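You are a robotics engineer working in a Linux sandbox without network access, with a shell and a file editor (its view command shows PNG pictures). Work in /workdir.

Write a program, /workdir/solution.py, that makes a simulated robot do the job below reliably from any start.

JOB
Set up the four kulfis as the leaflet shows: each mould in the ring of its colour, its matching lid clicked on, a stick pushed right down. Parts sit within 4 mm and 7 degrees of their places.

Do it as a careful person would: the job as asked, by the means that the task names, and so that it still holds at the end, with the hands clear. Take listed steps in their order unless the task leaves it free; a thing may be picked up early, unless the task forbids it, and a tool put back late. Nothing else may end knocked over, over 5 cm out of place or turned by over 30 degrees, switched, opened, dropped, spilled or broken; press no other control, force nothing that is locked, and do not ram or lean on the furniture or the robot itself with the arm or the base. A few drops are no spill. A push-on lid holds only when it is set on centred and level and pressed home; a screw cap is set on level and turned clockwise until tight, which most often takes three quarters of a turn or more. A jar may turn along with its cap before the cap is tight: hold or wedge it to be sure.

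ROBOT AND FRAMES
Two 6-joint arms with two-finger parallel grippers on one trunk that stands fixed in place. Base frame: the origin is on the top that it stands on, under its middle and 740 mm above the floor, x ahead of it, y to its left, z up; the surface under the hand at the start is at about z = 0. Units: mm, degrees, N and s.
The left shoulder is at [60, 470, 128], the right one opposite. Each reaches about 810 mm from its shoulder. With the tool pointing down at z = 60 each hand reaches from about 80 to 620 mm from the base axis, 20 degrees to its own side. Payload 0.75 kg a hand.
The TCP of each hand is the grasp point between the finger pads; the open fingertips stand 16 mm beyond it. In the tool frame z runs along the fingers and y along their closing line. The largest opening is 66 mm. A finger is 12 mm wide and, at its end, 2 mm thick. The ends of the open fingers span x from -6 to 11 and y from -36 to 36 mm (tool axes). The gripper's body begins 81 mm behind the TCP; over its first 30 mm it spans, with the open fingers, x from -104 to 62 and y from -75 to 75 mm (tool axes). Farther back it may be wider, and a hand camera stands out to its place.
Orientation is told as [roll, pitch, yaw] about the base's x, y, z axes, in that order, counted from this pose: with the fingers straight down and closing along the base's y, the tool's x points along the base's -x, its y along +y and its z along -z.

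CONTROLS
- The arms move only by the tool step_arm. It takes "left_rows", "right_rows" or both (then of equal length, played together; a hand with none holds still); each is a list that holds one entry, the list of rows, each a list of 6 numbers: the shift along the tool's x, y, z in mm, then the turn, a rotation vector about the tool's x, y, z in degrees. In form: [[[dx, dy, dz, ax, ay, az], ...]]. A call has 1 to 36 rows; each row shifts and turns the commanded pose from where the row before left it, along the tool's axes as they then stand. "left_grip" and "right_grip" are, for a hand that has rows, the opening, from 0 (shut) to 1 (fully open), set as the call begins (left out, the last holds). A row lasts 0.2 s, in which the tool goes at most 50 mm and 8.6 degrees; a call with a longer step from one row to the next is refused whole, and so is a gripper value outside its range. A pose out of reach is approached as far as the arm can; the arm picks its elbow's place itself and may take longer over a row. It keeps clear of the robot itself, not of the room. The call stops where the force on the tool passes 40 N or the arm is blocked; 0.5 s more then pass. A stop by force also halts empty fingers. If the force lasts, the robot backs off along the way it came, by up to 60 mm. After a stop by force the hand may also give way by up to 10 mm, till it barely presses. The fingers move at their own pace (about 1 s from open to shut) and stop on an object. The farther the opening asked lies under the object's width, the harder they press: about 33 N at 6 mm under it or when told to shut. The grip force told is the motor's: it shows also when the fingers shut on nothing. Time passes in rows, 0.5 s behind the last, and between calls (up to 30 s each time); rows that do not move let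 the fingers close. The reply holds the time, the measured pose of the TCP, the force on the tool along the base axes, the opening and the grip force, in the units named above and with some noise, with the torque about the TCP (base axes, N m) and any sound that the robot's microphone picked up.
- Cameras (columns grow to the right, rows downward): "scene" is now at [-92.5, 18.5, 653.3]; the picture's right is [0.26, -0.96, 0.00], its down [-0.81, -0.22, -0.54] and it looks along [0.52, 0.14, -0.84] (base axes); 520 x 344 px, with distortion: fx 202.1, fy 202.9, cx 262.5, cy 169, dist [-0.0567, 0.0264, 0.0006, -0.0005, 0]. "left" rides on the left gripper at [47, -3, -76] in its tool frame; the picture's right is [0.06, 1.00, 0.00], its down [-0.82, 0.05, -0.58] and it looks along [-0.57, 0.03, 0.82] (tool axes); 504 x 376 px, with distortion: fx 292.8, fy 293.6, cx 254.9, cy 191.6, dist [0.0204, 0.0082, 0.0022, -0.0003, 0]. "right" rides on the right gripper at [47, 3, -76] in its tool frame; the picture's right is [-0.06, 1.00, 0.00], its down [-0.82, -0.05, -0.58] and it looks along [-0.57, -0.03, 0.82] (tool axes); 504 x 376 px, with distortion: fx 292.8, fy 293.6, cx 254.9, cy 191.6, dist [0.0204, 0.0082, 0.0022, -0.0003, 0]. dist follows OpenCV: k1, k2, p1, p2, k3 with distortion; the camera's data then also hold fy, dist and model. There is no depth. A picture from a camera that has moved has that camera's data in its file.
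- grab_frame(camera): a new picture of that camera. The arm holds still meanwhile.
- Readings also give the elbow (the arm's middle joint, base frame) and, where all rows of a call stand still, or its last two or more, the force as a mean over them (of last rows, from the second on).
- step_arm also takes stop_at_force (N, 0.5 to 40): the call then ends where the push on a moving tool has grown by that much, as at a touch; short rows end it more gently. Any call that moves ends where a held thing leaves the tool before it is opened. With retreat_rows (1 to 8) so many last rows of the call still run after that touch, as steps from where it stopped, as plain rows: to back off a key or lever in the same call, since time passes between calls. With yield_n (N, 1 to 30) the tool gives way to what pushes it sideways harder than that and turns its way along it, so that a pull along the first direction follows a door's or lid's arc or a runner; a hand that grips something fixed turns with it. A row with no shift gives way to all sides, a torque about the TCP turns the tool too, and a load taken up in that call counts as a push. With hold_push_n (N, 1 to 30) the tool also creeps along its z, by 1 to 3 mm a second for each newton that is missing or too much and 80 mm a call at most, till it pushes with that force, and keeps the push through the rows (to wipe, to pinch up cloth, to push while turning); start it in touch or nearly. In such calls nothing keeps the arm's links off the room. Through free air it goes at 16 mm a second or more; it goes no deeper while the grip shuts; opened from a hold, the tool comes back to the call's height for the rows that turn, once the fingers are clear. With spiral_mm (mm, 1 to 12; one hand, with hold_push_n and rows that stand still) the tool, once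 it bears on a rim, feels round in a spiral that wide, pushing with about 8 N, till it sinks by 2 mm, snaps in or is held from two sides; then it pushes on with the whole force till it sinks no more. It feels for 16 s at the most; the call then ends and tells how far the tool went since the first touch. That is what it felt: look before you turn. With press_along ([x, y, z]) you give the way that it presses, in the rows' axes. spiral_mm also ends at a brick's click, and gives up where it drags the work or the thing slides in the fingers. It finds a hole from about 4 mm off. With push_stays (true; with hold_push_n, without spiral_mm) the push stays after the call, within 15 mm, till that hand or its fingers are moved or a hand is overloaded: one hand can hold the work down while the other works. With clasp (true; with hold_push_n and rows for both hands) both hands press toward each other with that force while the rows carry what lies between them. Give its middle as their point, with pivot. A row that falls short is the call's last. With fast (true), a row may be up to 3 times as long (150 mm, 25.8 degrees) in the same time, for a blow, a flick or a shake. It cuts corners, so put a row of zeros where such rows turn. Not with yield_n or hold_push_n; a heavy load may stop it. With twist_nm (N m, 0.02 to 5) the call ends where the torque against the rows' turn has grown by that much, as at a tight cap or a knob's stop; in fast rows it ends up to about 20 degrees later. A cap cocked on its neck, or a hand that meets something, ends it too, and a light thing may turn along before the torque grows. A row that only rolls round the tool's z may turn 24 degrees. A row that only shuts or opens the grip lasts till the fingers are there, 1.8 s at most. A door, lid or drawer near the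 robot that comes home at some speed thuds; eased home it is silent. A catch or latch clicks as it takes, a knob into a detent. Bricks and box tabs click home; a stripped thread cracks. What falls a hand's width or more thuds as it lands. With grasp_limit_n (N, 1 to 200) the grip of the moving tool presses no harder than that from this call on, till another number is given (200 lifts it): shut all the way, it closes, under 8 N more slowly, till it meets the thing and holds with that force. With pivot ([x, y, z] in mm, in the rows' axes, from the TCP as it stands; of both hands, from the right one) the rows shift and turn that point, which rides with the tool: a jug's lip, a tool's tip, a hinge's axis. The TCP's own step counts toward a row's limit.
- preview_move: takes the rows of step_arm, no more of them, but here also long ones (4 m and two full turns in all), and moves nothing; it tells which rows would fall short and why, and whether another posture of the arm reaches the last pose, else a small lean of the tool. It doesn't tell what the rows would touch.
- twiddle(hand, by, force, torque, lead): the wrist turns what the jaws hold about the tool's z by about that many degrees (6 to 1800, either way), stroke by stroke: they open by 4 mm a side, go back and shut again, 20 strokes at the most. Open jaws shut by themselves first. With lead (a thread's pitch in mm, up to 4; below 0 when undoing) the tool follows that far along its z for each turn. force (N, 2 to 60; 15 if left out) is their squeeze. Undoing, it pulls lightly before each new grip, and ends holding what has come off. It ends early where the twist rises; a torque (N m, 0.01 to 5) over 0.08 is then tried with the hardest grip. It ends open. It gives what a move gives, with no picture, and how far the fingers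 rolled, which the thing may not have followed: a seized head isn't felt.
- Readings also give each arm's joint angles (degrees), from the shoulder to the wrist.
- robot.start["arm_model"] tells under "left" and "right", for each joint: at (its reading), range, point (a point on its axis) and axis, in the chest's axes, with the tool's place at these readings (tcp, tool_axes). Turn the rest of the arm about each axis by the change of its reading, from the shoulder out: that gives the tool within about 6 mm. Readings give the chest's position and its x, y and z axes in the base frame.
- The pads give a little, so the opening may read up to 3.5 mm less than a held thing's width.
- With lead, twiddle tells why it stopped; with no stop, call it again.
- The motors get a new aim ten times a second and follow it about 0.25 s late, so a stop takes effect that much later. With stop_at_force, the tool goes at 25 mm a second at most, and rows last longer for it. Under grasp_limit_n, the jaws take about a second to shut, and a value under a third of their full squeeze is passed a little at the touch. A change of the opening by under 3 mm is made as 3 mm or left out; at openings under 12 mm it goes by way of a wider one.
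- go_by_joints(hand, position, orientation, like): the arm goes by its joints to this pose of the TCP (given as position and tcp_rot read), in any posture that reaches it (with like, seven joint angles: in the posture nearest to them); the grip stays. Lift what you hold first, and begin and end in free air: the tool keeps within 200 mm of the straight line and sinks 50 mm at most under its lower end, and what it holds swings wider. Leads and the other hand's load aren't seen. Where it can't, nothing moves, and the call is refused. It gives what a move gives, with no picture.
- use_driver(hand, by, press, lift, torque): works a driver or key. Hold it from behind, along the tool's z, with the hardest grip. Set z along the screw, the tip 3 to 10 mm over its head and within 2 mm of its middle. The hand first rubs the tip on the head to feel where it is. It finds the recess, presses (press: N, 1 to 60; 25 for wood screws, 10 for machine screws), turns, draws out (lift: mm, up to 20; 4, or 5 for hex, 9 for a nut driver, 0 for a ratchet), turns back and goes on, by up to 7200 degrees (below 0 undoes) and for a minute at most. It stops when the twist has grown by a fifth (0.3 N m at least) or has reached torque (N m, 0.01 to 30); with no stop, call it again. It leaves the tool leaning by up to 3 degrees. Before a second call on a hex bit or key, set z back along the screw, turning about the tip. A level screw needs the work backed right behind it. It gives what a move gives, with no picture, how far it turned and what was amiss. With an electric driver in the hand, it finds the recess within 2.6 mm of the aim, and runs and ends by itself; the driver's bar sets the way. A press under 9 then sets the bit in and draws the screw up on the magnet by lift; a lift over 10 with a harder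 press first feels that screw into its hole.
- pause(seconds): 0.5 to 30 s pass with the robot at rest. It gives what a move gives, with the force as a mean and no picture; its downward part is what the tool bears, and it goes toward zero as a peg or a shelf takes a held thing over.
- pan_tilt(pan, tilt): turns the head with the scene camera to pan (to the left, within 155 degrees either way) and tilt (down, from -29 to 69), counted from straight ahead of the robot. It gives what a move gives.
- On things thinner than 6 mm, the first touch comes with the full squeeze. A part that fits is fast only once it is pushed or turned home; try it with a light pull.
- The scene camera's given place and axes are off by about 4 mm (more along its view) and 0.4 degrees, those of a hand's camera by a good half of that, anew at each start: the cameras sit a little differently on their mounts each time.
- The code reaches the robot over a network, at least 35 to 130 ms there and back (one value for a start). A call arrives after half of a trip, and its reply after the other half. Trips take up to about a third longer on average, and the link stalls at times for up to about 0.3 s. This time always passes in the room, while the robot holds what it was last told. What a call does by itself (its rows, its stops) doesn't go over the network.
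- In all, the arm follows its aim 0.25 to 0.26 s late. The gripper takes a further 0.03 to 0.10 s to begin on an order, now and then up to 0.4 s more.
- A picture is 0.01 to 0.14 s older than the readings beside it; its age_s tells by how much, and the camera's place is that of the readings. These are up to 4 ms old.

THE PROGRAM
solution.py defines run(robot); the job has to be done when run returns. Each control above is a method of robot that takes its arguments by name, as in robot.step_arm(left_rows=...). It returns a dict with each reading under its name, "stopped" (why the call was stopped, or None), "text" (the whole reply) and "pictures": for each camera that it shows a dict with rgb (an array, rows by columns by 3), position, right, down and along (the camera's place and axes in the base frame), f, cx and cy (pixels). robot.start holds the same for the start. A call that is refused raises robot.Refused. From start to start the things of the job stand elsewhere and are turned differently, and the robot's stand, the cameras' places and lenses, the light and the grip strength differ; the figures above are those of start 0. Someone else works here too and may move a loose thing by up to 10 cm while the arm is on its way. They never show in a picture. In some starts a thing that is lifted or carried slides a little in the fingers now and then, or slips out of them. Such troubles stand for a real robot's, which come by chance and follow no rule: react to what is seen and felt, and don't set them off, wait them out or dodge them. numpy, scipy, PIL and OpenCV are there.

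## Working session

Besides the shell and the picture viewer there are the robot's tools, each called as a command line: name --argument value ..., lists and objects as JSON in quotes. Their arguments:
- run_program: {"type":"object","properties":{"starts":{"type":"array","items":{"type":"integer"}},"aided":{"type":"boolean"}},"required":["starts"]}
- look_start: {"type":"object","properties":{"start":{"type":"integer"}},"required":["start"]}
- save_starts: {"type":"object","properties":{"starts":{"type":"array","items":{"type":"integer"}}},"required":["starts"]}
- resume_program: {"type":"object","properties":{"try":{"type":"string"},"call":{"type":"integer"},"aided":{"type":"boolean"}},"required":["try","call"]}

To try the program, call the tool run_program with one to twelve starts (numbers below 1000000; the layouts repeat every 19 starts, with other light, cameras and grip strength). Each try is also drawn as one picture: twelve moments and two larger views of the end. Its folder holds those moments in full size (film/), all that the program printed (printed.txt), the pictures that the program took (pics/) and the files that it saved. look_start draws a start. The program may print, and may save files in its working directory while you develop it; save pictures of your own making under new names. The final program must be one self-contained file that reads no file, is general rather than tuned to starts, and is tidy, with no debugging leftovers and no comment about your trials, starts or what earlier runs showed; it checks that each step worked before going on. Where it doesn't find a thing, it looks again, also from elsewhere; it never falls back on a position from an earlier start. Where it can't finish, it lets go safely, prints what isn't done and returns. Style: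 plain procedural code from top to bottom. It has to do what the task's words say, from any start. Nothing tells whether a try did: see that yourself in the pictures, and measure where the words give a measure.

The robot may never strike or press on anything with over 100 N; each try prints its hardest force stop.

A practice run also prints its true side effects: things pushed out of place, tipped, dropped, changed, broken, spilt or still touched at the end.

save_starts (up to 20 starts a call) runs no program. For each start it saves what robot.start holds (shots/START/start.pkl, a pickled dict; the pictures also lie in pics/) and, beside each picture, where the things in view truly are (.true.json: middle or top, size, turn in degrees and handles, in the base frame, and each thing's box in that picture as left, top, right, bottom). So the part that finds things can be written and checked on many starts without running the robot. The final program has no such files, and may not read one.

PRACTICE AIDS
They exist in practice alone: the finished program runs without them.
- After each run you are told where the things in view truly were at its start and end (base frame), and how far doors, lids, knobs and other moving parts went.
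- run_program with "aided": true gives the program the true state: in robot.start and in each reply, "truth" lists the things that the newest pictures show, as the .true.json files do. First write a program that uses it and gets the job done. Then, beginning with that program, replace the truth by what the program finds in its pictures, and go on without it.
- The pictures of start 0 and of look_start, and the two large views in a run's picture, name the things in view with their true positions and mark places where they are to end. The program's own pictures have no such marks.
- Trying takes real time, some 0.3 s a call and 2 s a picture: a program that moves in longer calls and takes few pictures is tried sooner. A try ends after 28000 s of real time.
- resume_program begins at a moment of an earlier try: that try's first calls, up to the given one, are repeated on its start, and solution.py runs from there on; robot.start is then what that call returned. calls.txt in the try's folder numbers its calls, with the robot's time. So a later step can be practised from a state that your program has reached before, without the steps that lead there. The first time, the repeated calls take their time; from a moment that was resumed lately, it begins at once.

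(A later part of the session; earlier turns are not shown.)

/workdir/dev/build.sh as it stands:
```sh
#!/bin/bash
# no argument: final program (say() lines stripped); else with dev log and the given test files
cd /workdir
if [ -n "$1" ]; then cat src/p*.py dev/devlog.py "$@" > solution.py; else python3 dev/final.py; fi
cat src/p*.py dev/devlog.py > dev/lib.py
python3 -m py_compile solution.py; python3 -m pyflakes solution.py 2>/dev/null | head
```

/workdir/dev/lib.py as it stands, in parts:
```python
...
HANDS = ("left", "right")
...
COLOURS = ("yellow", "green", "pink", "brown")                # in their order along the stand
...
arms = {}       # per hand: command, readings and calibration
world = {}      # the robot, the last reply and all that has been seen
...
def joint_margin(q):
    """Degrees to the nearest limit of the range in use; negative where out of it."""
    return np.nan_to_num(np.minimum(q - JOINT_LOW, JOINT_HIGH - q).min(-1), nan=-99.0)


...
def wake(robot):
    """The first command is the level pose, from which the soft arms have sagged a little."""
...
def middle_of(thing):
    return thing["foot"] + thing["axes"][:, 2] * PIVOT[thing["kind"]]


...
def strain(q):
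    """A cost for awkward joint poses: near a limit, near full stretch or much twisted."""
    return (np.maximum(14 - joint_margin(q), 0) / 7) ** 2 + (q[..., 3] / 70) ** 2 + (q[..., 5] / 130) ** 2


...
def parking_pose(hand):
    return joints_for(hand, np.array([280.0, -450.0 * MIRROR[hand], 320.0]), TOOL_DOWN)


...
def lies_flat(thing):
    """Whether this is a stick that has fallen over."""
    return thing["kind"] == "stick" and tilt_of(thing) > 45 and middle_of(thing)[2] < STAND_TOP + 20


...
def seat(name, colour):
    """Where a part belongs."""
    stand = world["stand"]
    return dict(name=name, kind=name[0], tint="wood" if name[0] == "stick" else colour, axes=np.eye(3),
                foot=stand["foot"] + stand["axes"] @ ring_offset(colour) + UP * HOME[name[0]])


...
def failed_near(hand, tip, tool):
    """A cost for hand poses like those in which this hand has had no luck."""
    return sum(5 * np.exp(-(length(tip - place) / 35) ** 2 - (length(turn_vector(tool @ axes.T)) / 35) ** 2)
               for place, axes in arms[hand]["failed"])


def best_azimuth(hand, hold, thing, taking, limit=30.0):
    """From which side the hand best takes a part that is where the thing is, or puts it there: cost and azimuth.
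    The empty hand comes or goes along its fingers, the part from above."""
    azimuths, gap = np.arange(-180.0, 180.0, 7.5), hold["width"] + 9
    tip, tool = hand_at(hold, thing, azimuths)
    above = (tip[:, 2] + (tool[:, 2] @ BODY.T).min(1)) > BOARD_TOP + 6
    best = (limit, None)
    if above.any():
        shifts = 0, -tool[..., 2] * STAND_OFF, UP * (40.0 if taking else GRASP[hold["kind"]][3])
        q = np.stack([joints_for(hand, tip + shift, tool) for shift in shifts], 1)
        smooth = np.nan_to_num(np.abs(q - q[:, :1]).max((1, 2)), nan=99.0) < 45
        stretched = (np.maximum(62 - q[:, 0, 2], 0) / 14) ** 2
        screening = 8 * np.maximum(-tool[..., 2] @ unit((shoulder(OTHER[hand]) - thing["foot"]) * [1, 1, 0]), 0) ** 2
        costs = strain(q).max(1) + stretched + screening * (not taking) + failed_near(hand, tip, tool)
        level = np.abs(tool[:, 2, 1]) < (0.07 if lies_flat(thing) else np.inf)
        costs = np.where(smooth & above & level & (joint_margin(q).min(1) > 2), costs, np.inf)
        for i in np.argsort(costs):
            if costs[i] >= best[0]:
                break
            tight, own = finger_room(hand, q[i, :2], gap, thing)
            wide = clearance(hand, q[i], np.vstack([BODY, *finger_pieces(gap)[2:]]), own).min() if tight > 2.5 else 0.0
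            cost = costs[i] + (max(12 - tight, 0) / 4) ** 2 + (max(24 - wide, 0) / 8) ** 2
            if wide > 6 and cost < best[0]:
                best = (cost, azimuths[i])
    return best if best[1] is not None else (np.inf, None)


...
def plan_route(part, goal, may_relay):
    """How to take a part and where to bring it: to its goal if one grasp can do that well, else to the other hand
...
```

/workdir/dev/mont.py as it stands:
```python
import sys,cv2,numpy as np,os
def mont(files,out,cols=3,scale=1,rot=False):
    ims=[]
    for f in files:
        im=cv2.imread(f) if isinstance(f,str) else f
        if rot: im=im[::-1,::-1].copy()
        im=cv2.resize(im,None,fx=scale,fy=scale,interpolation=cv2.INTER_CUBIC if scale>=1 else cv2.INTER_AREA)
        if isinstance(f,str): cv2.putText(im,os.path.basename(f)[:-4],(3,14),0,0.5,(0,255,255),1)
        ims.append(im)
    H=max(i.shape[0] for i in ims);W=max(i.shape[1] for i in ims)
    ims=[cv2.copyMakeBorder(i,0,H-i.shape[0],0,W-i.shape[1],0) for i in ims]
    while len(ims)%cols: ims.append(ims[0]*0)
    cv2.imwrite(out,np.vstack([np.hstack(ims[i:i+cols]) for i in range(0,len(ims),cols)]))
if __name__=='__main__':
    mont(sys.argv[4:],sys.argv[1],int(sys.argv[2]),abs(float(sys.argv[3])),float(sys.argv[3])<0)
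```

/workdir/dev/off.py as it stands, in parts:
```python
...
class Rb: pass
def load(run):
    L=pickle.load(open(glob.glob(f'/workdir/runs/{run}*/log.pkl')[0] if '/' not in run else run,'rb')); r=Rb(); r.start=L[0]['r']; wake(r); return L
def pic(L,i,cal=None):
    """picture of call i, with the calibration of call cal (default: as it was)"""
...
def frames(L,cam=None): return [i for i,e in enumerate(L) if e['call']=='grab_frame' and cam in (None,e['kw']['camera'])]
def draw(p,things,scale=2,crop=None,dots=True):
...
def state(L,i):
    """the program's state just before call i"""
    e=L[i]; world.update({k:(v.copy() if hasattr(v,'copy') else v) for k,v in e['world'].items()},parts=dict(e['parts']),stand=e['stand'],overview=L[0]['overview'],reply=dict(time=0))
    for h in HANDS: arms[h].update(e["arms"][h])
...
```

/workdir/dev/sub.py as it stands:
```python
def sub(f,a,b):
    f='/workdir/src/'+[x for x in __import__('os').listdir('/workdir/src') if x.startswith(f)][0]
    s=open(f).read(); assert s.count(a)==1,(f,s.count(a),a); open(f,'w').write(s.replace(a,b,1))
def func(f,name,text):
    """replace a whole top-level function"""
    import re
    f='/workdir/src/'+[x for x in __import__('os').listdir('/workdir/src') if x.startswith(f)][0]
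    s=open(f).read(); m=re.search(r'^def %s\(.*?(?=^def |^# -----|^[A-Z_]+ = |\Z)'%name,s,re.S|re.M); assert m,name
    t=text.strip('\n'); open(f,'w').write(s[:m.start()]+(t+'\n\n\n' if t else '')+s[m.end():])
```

```bash
cd /workdir && d=$(ls -d runs/015_start12*); grep -n "=====" $d/log.txt | head -12; sed -n '/===== .*yellow/,+60p' $d/log.txt | cut -c1-200 | head -70
```

```text
2:#56 t118 ===== ('mould', 'brown') brown
11:#72 t142 ===== ('mould', 'brown') brown
29:#102 t215 ===== ('mould', 'pink') pink
38:#119 t242 ===== ('mould', 'pink') pink
56:#152 t299 ===== ('mould', 'green') green
73:#183 t354 ===== ('mould', 'yellow') yellow
82:#201 t381 ===== ('mould', 'yellow') yellow
89:#326 t597 ===== ('mould', 'yellow') yellow
95:#446 t817 ===== ('mould', 'yellow') yellow
101:#570 t1021 ===== ('mould', 'yellow') yellow
108:#690 t1235 ===== ('lid', 'green') green
125:#715 t1292 ===== ('lid', 'green') green
#183 t354 ===== ('mould', 'yellow') yellow
#187 t361 route ('mould', 'yellow') [249.93 445.73   8.2 ] tilt 1 0.1 left 10  seat None
#190 t365   pick look 50.0 [-0.61 -0.4  -0.06] tilt 0.5 0.70 67
#192 t367   pick look 18.0 [-0.53 -0.32  1.52] tilt 0.3 0.75 65
#196 t372   gripped 44.0 [-1.48  0.   -0.98]
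#198 t376 DROP ('mould', 'yellow') row 8 of 14 [288.46 288.03 121.65] tilt 0
   !! #199 step_arm None {'heard': 'thud'}
#201 t381 NOT IN -30.0
#201 t381 LOST ('mould', 'yellow') 0.0
#201 t381 ===== ('mould', 'yellow') yellow
#204 t385 FOUND ('mould', 'yellow') [ 368.04 -552.81   14.93] tilt 81 0.64 133 true [([272.0, 365.0, 29.0], 84)]
#230 t426 FOUND ('mould', 'yellow') [ 215.28 -499.45   21.31] tilt 83 0.63 131 true [([272.0, 365.0, 29.0], 84)]
#254 t469 FOUND ('mould', 'yellow') [ 216.72 -488.86   22.45] tilt 82 0.69 130 true [([272.0, 365.0, 29.0], 84)]
#278 t511 FOUND ('mould', 'yellow') [ 249.29 -649.1    12.3 ] tilt 80 0.67 130 true [([272.0, 365.0, 29.0], 84)]
#302 t554 FOUND ('mould', 'yellow') [ 216.42 -488.63   21.57] tilt 82 0.64 130 true [([272.0, 365.0, 29.0], 84)]
#326 t597 FOUND ('mould', 'yellow') [ 216.8  -498.66   20.18] tilt 83 0.67 131 true [([272.0, 365.0, 29.0], 84)]
#326 t597 ===== ('mould', 'yellow') yellow
#350 t640 FOUND ('mould', 'yellow') [ 246.43 -644.57   19.8 ] tilt 90 0.73 91 true [([272.0, 365.0, 29.0], 84)]
#374 t686 FOUND ('mould', 'yellow') [ 248.44 -647.62   12.4 ] tilt 81 0.71 132 true [([272.0, 365.0, 29.0], 84)]
#398 t728 FOUND ('mould', 'yellow') [ 247.5  -646.85   11.49] tilt 81 0.72 132 true [([272.0, 365.0, 29.0], 84)]
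#422 t771 FOUND ('mould', 'yellow') [ 249.57 -645.31   12.97] tilt 81 0.73 129 true [([272.0, 365.0, 29.0], 84)]
#446 t817 FOUND ('mould', 'yellow') [ 362.69 -532.18   23.2 ] tilt 84 0.68 131 true [([272.0, 365.0, 29.0], 84)]
#446 t817 ===== ('mould', 'yellow') yellow
#472 t856 FOUND ('mould', 'yellow') [ 252.32 -654.09   20.8 ] tilt 91 0.78 97 true [([272.0, 365.0, 29.0], 84)]
#496 t898 FOUND ('mould', 'yellow') [ 217.03 -495.65   21.15] tilt 83 0.68 131 true [([272.0, 365.0, 29.0], 84)]
#520 t940 FOUND ('mould', 'yellow') [ 365.66 -536.28   21.63] tilt 82 0.66 132 true [([272.0, 365.0, 29.0], 84)]
#546 t979 FOUND ('mould', 'yellow') [ 215.05 -498.7    20.7 ] tilt 83 0.73 131 true [([272.0, 365.0, 29.0], 84)]
#570 t1021 FOUND ('mould', 'yellow') [ 248.36 -647.09   11.92] tilt 81 0.76 131 true [([272.0, 365.0, 29.0], 84)]
#570 t1021 ===== ('mould', 'yellow') yellow
#594 t1064 FOUND ('mould', 'yellow') [ 247.57 -648.24   11.89] tilt 80 0.73 129 true [([272.0, 365.0, 29.0], 84)]
#618 t1105 FOUND ('mould', 'yellow') [ 247.62 -648.36   11.89] tilt 80 0.73 131 true [([272.0, 365.0, 29.0], 84)]
#642 t1148 FOUND ('mould', 'yellow') [ 216.51 -494.83   20.5 ] tilt 83 0.70 130 true [([272.0, 365.0, 29.0], 84)]
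#666 t1189 FOUND ('mould', 'yellow') [ 250.15 -642.25   15.03] tilt 82 0.71 132 true [([272.0, 365.0, 29.0], 84)]
#690 t1235 FOUND ('mould', 'yellow') [ 371.   -553.18   15.64] tilt 82 0.66 131 true [([272.0, 365.0, 29.0], 84)]
#690 t1235 GIVEUP ('mould', 'yellow') yellow
#690 t1235 ===== ('lid', 'green') green
#693 t1242   ways [(0, np.float64(0.89), 134), (179, np.float64(0.53), 163)]
#693 t1242 route ('lid', 'green') [ 353.84 -151.3    10.53] tilt 0 1.1 right -30  seat None
#696 t1248   pick look 50.0 [-0.45  0.27  0.26] tilt 0.4 0.87 133
#698 t1249   pick look 18.0 [-0.25  0.13 -0.01] tilt 0.4 0.79 128
#701 t1253   gripped 14.8 [ 0.8   0.   -1.17]
#703 t1258 DROP ('lid', 'green') row 8 of 12 [338.44  32.15 127.55] tilt 2
#706 t1263 NOT IN 67.5
#706 t1263 LOST ('lid', 'green') 0.0
#708 t1266   anchor stand [ 0.07  1.53 -0.29] 0.7894736842105263 114 sight [ 0.49 -0.65 -0.58] 283
#708 t1266   inspect ('lid', 'green') [-0.77  0.08 -0.56] tilt 0.9 0.19 136
#710 t1274   anchor stand [ 0.75 -0.16 -0.41] 0.7533333333333333 150 sight [-0.2  -0.75 -0.63] 266
#710 t1274   inspect ('lid', 'green') [-2.83  4.03 -1.53] tilt 6.2 0.31 136
#712 t1278   anchor stand [ 1.81 -1.33  1.  ] 0.8881578947368421 152 sight [-0.64 -0.36 -0.68] 244
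#712 t1278   inspect ('lid', 'green') [ 1.64  4.13 -2.  ] tilt 6.1 0.32 136
#715 t1292   anchor stand [0.43 0.88 1.  ] 0.8418367346938775 196 sight [ 0.8  -0.19 -0.57] 370
#715 t1292   inspect ('lid', 'green') [-3.47  2.87 -1.89] tilt 6.3 0.28 135
#715 t1292 ===== ('lid', 'green') green
#718 t1298 FOUND ('lid', 'green') [ 205.04 -104.31   13.69] tilt 175 0.68 85 true []
#722 t1308   ways [(175, np.float64(0.68), 85), (2, np.float64(0.65), 133)]
#722 t1308 route ('lid', 'green') [ 204.31 -103.77   24.15] tilt 175 14.1 right -170  other hand None
#725 t1318   pick look 50.0 [ 0.01 -4.18 -0.37] tilt 173.8 0.75 142
#727 t1319   pick look 18.0 [-0.11  0.   -0.29] tilt 175.9 0.57 142
#732 t1325   gripped 52.6 [2.11 0.   0.75]
#733 t1328 meeting 3.057350644583658 [ 38.69  37.84  68.83  81.02  91.53 -38.25] -40.0
#739 t1354   pick look 50.0 [-0.4   5.34 -0.  ] tilt 87.8 0.83 64
```

```bash
cd /workdir && ./py - <<'E'
from off import *
L=load('015_start12')
ims=[]
for i in [f for f in frames(L) if 200<f<260][:8]:
    p=pic(L,i); nxt=L[i+1]['parts'].get(('mould','yellow'))
    print(i,p['camera'],p['eye'], nxt and middle_of(nxt))
    ims.append(draw(p,[nxt] if nxt else [],1))
mont(ims,'v/a.png',4,1)
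E
```

```text
204 left [135.31 358.41 284.2 ] [ 362.79 -535.8    17.62]
207 right [ 269.37 -483.19  184.1 ] [ 362.79 -535.8    17.62]
209 right [ 356.96 -395.37  157.02] None
211 right [ 303.17 -336.93  282.2 ] None
213 right [ 315.47 -309.74  281.79] None
215 right [ 147.04 -226.37  282.27] None
217 right [ 233.79 -242.62  287.87] None
219 right [  71.21 -230.21  282.41] None
```

View /workdir/v/a.png

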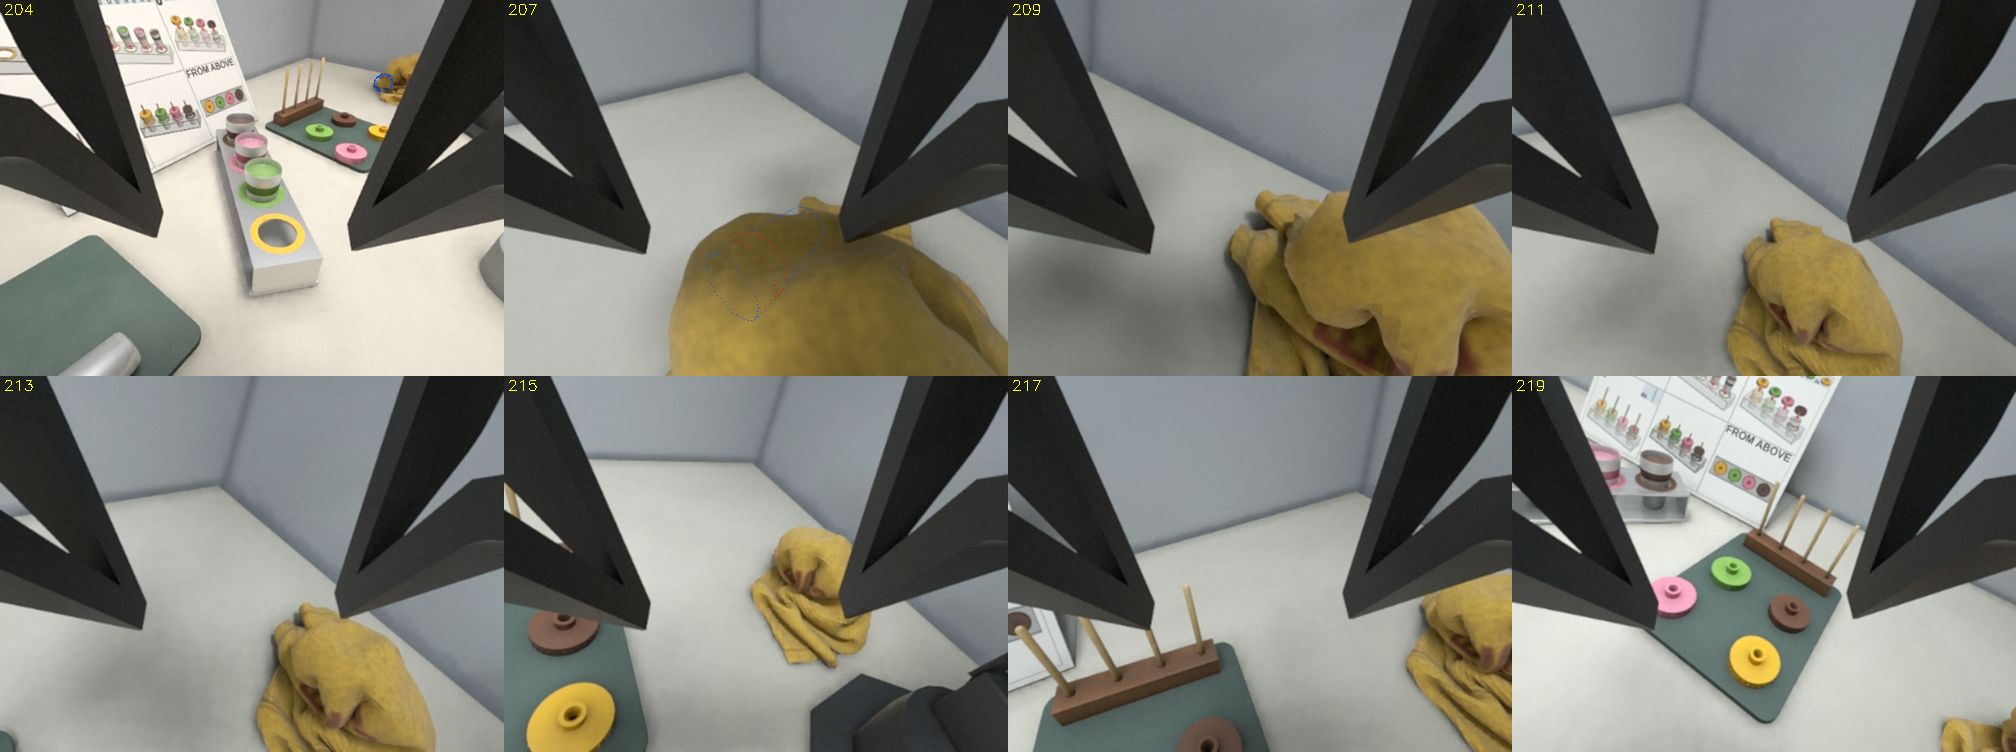

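```bash
cd /workdir && d=$(ls -d runs/015_start6); grep -n "" $d/log.txt | sed -n '/#226 t/,/#368 t/p' | cut -c1-190 | head -30;  grep -n "" $d/log.txt | sed -n '/#707 t/,/#785 t/p' | cut -c1-190 | head -50
```

```text
32:#226 t415   anchor stand [ 0.7  -0.16 -0.95] 0.8674351585014409 347 sight [ 0.6   0.6  -0.53] 282
33:#226 t415   inspect ('mould', 'green') [-0.18 -0.88 -0.56] tilt 0.6 0.78 118
34:#226 t415 ===== ('mould', 'pink') pink
35:#230 t422 route ('mould', 'pink') [327.25 197.51   7.26] tilt 1 0.0 left -10  seat None
36:#233 t426   pick look 50.0 [-0.6   0.26  0.63] tilt 0.4 0.77 131
37:#235 t428   pick look 18.0 [ 0.42 -0.26  0.45] tilt 0.4 0.85 138
38:#238 t432   gripped 44.1 [ 0.18  0.   -0.83]
39:#240 t436 DROP ('mould', 'pink') row 6 of 10 [350.02  76.57 116.74] tilt 0
40:#243 t441 NOT IN -60.0
41:#243 t441 LOST ('mould', 'pink') 0.0
42:#245 t444   anchor stand [-0.04  0.06 -0.78] 0.8485915492957746 284 sight [ 0.53  0.62 -0.58] 262
43:#245 t444   inspect ('mould', 'pink') [-0.62 -5.04 -1.91] tilt 1.0 0.39 115
44:#247 t451   anchor stand [ 0.15 -0.12  0.4 ] 0.5913978494623656 93 sight [-0.37  0.69 -0.63] 242
45:#247 t451   inspect ('mould', 'pink') [-1.45 -0.27  0.14] tilt 0.5 0.25 106
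46:#249 t461   anchor stand [-0.06  0.04 -0.58] 0.7535714285714286 280 sight [ 0.68  0.23 -0.69] 328
47:#249 t461   inspect ('mould', 'pink') [ 0.   -5.11 -0.44] tilt 0.8 0.43 117
48:#251 t470   anchor stand [-0.64  0.75 -0.14] 0.8181818181818182 231 sight [ 0.09  0.78 -0.62] 249
49:#251 t470   inspect ('mould', 'pink') [-0.66 -3.84 -1.73] tilt 1.2 0.44 107
50:#251 t470 ===== ('mould', 'pink') pink
51:#268 t499 FOUND ('mould', 'pink') [ 653.5  -226.54   14.68] tilt 74 0.71 131 true [([349.0, 20.0, 49.0], 13)]
52:#300 t550 FOUND ('mould', 'pink') [ 642.26 -210.8    23.75] tilt 83 0.65 95 true [([349.0, 20.0, 49.0], 13)]
53:#325 t592 FOUND ('mould', 'pink') [410.49 130.73  18.17] tilt 70 0.73 96 true [([349.0, 20.0, 49.0], 13)]
54:#338 t615 FOUND ('mould', 'pink') [ 644.89 -194.78   17.86] tilt 79 0.70 132 true [([349.0, 20.0, 49.0], 13)]
55:#355 t644 FOUND ('mould', 'pink') [403.01 147.1   23.81] tilt 78 0.74 98 true [([349.0, 20.0, 49.0], 13)]
56:#368 t668 FOUND ('mould', 'pink') [ 639.4  -207.61   24.09] tilt 81 0.68 101 true [([349.0, 20.0, 49.0], 13)]
133:#707 t1263   anchor stand [-0.14  0.49  0.3 ] 0.9210526315789473 76 sight [-0.53 -0.43 -0.74] 161
134:#707 t1263   inspect ('mould', 'yellow') [-1.29 -1.33 -0.75] tilt 0.3 0.79 116
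135:#707 t1263 ===== ('mould', 'pink') pink
136:#712 t1274 route ('mould', 'pink') [ 669.29 -290.16   16.36] tilt 81 inf left 170  seat None
137:#712 t1274 ===== ('mould', 'pink') pink
138:#745 t1328 FOUND ('mould', 'pink') [ 641.99 -216.88   24.18] tilt 84 0.71 94 true [([349.0, 20.0, 49.0], 13)]
139:#779 t1384 FOUND ('mould', 'pink') [ 307.19 -203.72   21.33] tilt 71 0.72 130 true [([349.0, 20.0, 49.0], 13)]
140:#782 t1390 route ('mould', 'pink') [353.4   39.64  -3.66] tilt 0 2.2 left -10  seat None
141:#785 t1400 route ('mould', 'pink') [ 683.14 -263.18   20.49] tilt 86 inf left 170  seat None
```

```bash
cd /workdir && ./py - <<'E'
from off import *
L=load('015_start6')
ims=[]
F=[f for f in frames(L) if 243<f<370]
sel=F[:2]+[f for f in frames(L) if 690<f<785][-14:]
for i in sel[:12]:
    p=pic(L,i); nxt=L[i+1]['parts'].get(('mould','pink'))
    print(i,p['camera'],p['eye'], nxt and middle_of(nxt))
    ims.append(draw(p,[nxt] if nxt else [],1))
mont(ims,'v/a.png',4,1)
E
```

```text
245 right [ 226.24 -173.03  201.72] [348.62  21.74  65.  ]
247 right [ 453.54 -176.82  200.6 ] [348.62  21.74  65.  ]
752 right [ 439.49 -130.04  291.71] None
754 right [ 214.54 -110.07  290.47] None
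756 right [ 261.32 -192.57  285.39] None
758 right [  75.64 -169.38  287.15] None
761 left [275.89 237.79 285.02] None
764 right [ 194.03 -473.52  291.26] None
766 right [ 163.51 -224.37  288.52] None
768 right [ 130.19 -482.36  325.25] None
770 right [ 136.13 -420.63  292.15] None
773 left [170.69 300.24 290.4 ] None
```

View /workdir/v/a.png

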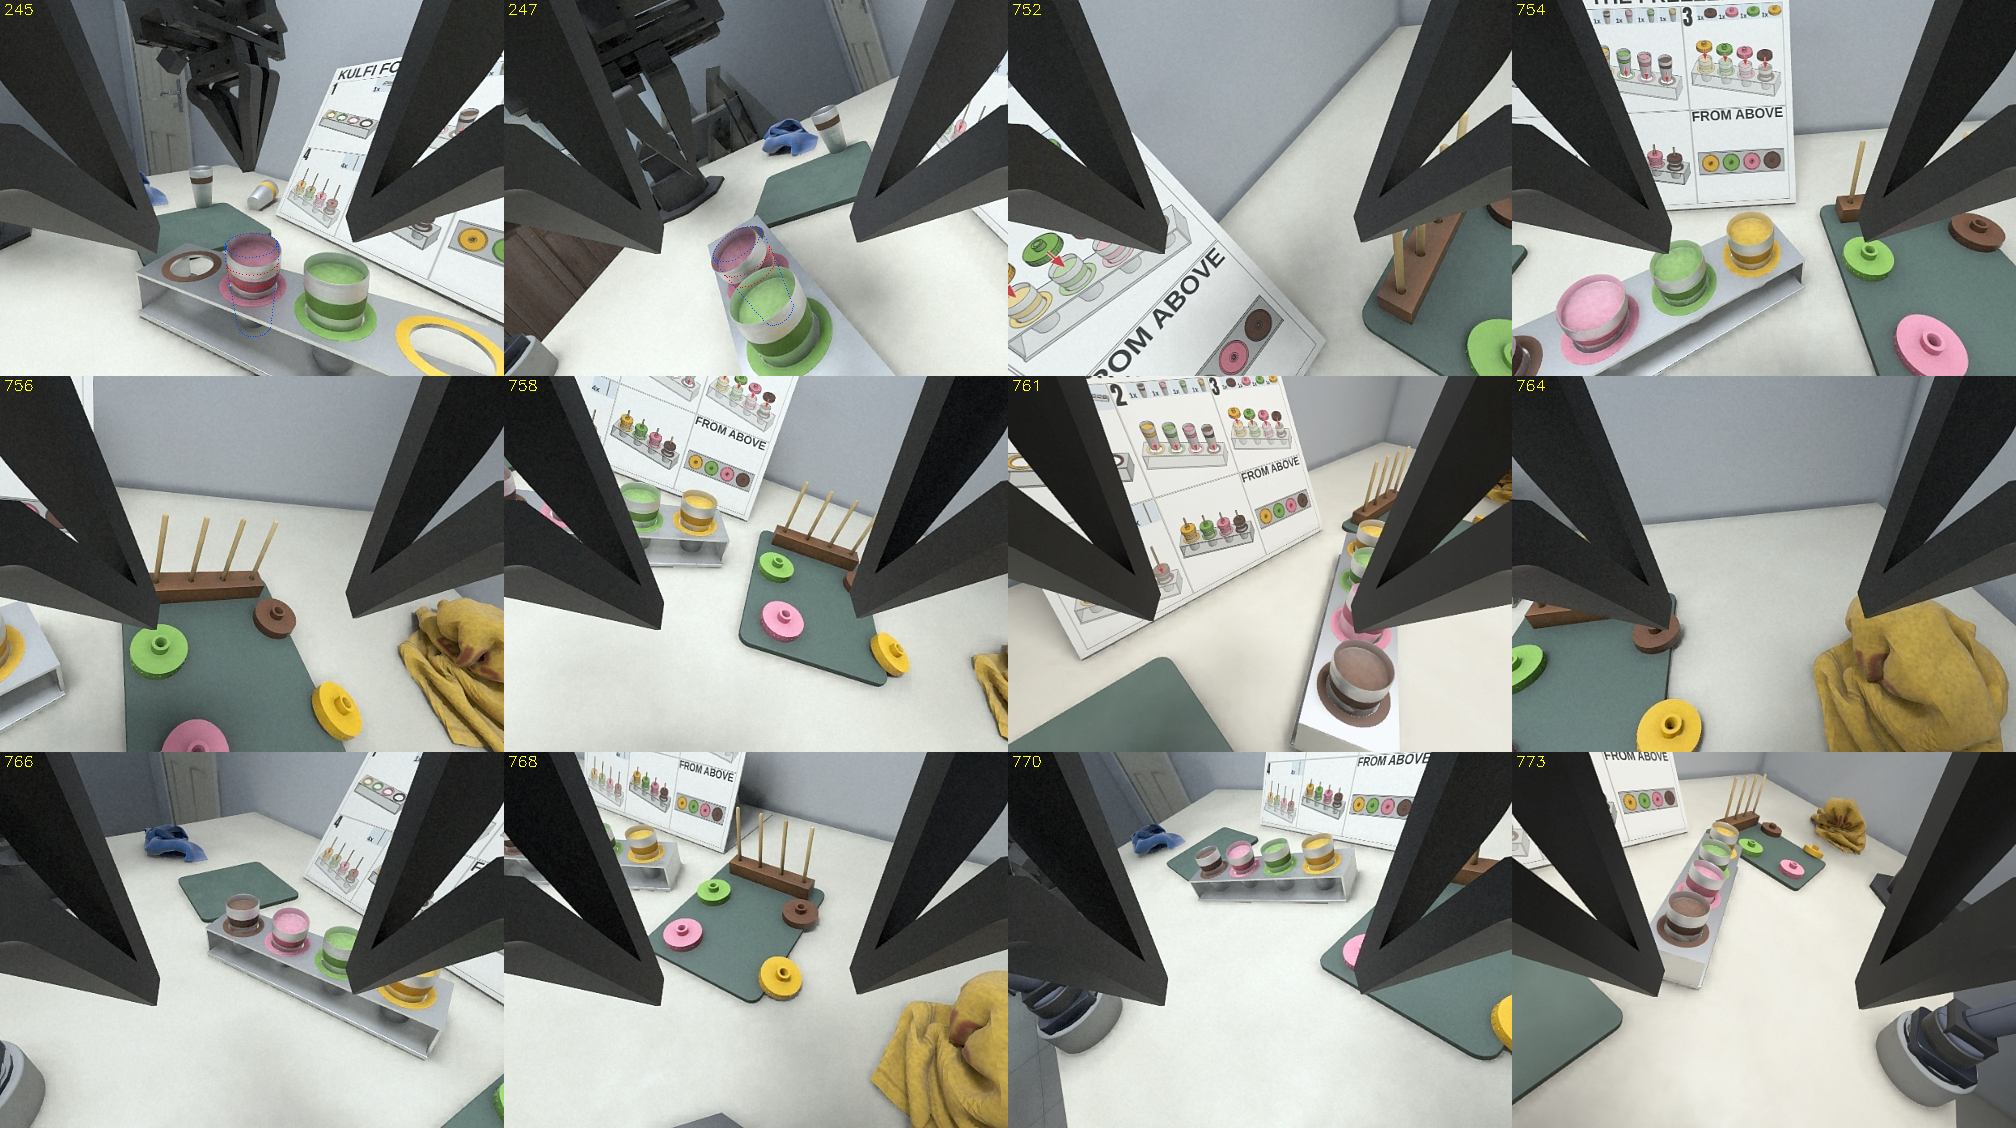

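```bash
cd /workdir && grep -H "route.* inf " runs/015_*/log.txt | sed 's/runs.015_//; s/.log.txt//' | cut -c1-120 | awk '{k=$1; sub(/:.*/,"",k); key=k $4 $5; if (n[key]++<2) print}'
```

```text
start0:#679 t1236 route ('stick', 0) [419.4   20.13   6.07] tilt 90 inf left 170  seat None
start0:#753 t1368 route ('stick', 3) [422.34   3.34   8.74] tilt 90 inf left 170  seat None
start0:#756 t1377 route ('stick', 0) [419.64  18.88   6.15] tilt 90 inf left 170  seat None
start0:#758 t1380 route ('stick', 3) [422.34   3.34   8.74] tilt 90 inf left 170  seat None
start1:#482 t837 route ('stick', 2) [420.58  48.87   5.78] tilt 90 inf left 170  seat None
start1:#507 t886 route ('stick', 3) [532.71 -36.47   6.03] tilt 90 inf left 170  seat None
start1:#572 t1000 route ('stick', 0) [566.46 -24.39   5.93] tilt 90 inf left 170  seat None
start1:#575 t1008 route ('stick', 2) [421.    48.97   5.54] tilt 90 inf left 170  seat None
start1:#602 t1066 route ('stick', 3) [601.11 635.01   5.94] tilt 90 inf left 170  seat None
start1:#604 t1070 route ('stick', 0) [598.87 616.98   5.94] tilt 90 inf left 170  seat None
start12:#1006 t1816 route ('stick', 3) [391.16 -55.66   5.92] tilt 90 inf left 170  seat None
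start15:#359 t678 route ('lid', 'green') [369.55  16.23   9.93] tilt 13 inf left 170  seat None
start15:#475 t914 route ('lid', 'green') [369.55  19.89   8.28] tilt 19 inf left 170  seat None
start15:#515 t998 route ('stick', 0) [493.68 -38.8    6.06] tilt 90 inf left 170  seat None
start17:#236 t515 route ('mould', 'yellow') [176.33 528.74  16.81] tilt 84 inf left 170  seat None
start17:#290 t606 route ('mould', 'yellow') [175.89 529.69  15.67] tilt 84 inf left 170  seat None
start18:#142 t272 route ('mould', 'green') [389.8  164.97  14.06] tilt 84 inf left 170  seat None
start18:#175 t344 route ('mould', 'green') [389.8  164.96  14.21] tilt 84 inf left 170  seat None
start18:#369 t685 route ('stick', 3) [ 534.08 -207.09    6.06] tilt 90 inf left 170  seat None
start18:#393 t724 route ('stick', 2) [ 534.71 -199.47    5.88] tilt 90 inf left 170  seat None
start3:#260 t495 route ('mould', 'pink') [123.03 177.11  15.83] tilt 85 inf left 170  seat None
start3:#262 t500 route ('mould', 'pink') [123.3  177.11  15.97] tilt 85 inf left 170  seat None
start3:#408 t759 route ('stick', 3) [ 487.47 -208.87    5.85] tilt 90 inf left 170  seat None
start6:#712 t1274 route ('mould', 'pink') [ 669.29 -290.16   16.36] tilt 81 inf left 170  seat None
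start6:#785 t1400 route ('mould', 'pink') [ 683.14 -263.18   20.49] tilt 86 inf left 170  seat None
start6:#1031 t1838 route ('stick', 3) [ 485.52 -127.32    6.08] tilt 90 inf left 170  seat None
```

```bash
cd /workdir && cat > dev/cases.py <<'E'
from off import *
CASES=[('015_start0',679,('stick',0)),('015_start0',753,('stick',3)),('015_start1',482,('stick',2)),('015_start1',507,('stick',3)),('015_start12',1006,('stick',3)),
('015_start15',359,('lid','green')),('015_start15',515,('stick',0)),('015_start17',236,('mould','yellow')),('015_start18',142,('mould','green')),('015_start18',369,('stick',3)),
('015_start3',260,('mould','pink')),('015_start3',408,('stick',3)),('015_start6',1031,('stick',3))]
_L={}
def case(run,i):
    if run not in _L: _L[run]=load('/workdir/runs/%s/log.pkl'%run)
    L=_L[run]; r=Rb(); r.start=L[0]['r']; wake(r)
    state(L,min(i+1,len(L)-1)); return L
E
./py - <<'E'
from cases import *
ims=[]
for run,i,name in CASES[:]:
    L=case(run,i); f=[k for k in frames(L) if k<=i][-1]
    part=L[i+1]['parts'].get(name) or L[i]['parts'].get(name)
    p=pic(L,f); ims.append(draw(p,[part] if part else [],1))
    _L={}
mont(ims[:12],'v/a.png',4,1)
E
```

```text
(no output)
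```

View /workdir/v/a.png

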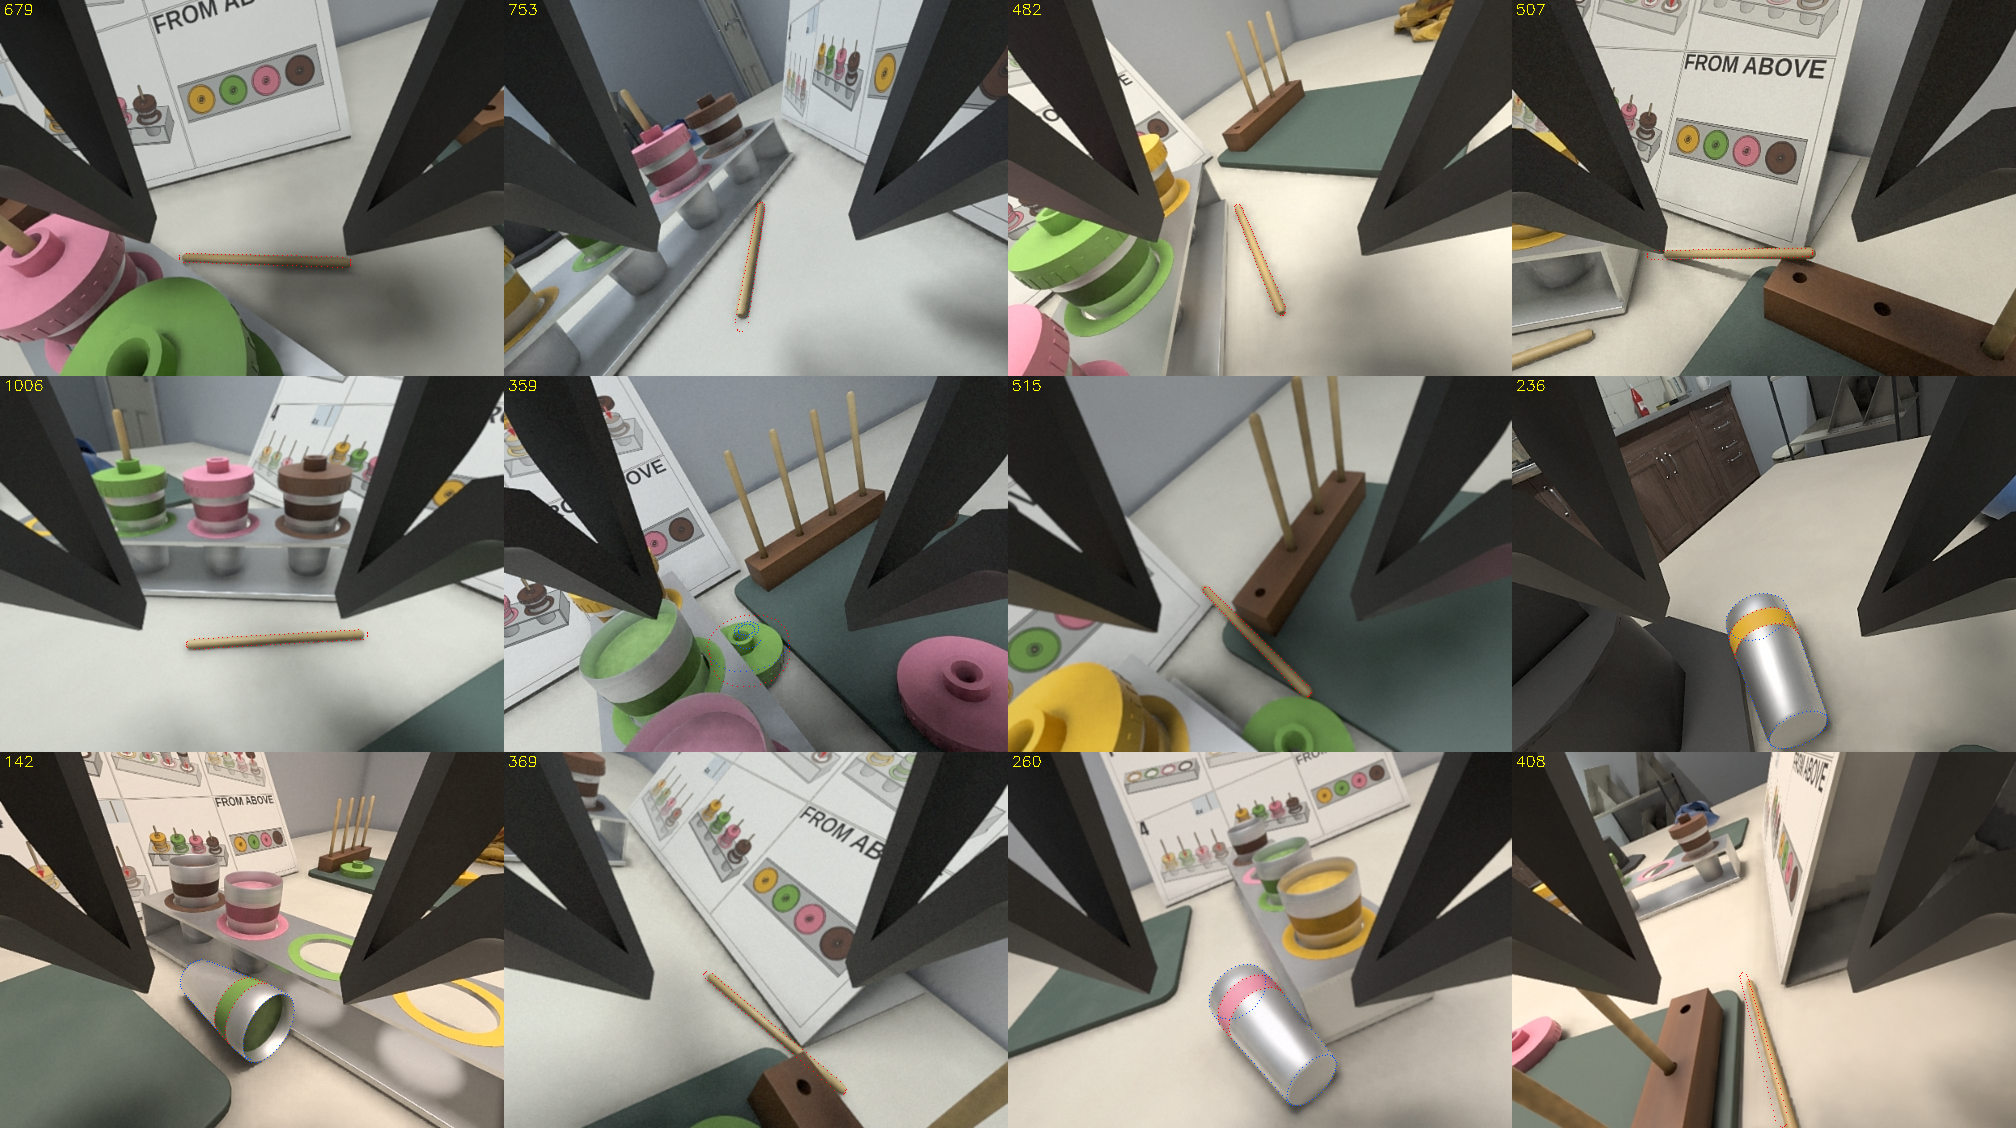

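```bash
cd /workdir && cp -r src dev/old/src_015 && ./py - <<'E'
from sub import *
sub('p7','''        costs = strain(q).max(1) + stretched + screening * (not taking) + failed_near(hand, tip, tool)
        level = np.abs(tool[:, 2, 1]) < (0.07 if lies_flat(thing) else np.inf)
        costs = np.where(smooth & above & level & (joint_margin(q).min(1) > 2), costs, np.inf)
''','''        lean = np.abs(tool[:, 2, 1]) * lies_flat(thing)
        costs = strain(q).max(1) + stretched + screening * (not taking) + failed_near(hand, tip, tool) + (lean / 0.1) ** 2
        costs = np.where(smooth & above & (lean < 0.27) & (joint_margin(q).min(1) > 2), costs, np.inf)
''')
E
dev/build.sh dev/t_drop.py && time ./py - <<'E'
from cases import *
import time
for run,i,name in CASES:
    if name[0]!='stick': continue
    L=case(run,i); part=L[i+1]['parts'].get(name) or L[i]['parts'].get(name)
    world['parts'][name]=part
    for h in HANDS: arms[h]['q']=parking_pose(h); arms[h]['failed']=[]
    col=[c for c in COLOURS if c not in [v for k,v in world['seated'].items() if k[0]=='stick']][0]
    t=time.time(); print(run,i,end=' '); r=plan_route(part,seat(name,col),True); print('   ',round(time.time()-t,1))
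E
```

```text
015_start0 679 #-1 t0 route ('stick', 0) [419.4   20.13   6.07] tilt 90 5.5 right 60  seat None
    1.1
015_start0 753 #-1 t0 route ('stick', 3) [422.34   3.34   8.74] tilt 90 inf left 170  seat None
    1.4
015_start1 482 #-1 t0 route ('stick', 2) [420.58  48.87   5.78] tilt 90 12.5 left 80  seat None
    0.8
015_start1 507 #-1 t0 route ('stick', 3) [532.71 -36.47   6.03] tilt 90 inf left 170  seat None
    0.9
015_start12 1006 #-1 t0 route ('stick', 3) [391.16 -55.66   5.92] tilt 90 8.4 left 80  seat None
    2.0
015_start15 515 #-1 t0 route ('stick', 0) [493.68 -38.8    6.06] tilt 90 inf left 170  seat None
    1.2
015_start18 369 #-1 t0 route ('stick', 3) [ 534.08 -207.09    6.06] tilt 90 8.8 right 80  seat None
    0.9
015_start3 408 #-1 t0 route ('stick', 3) [ 487.47 -208.87    5.85] tilt 90 7.8 right -70  seat None
    0.9
015_start6 1031 #-1 t0 route ('stick', 3) [ 485.52 -127.32    6.08] tilt 90 15.3 left 60  seat None
    1.4
real	0m15.741s
user	0m13.541s
sys	0m2.009s
```

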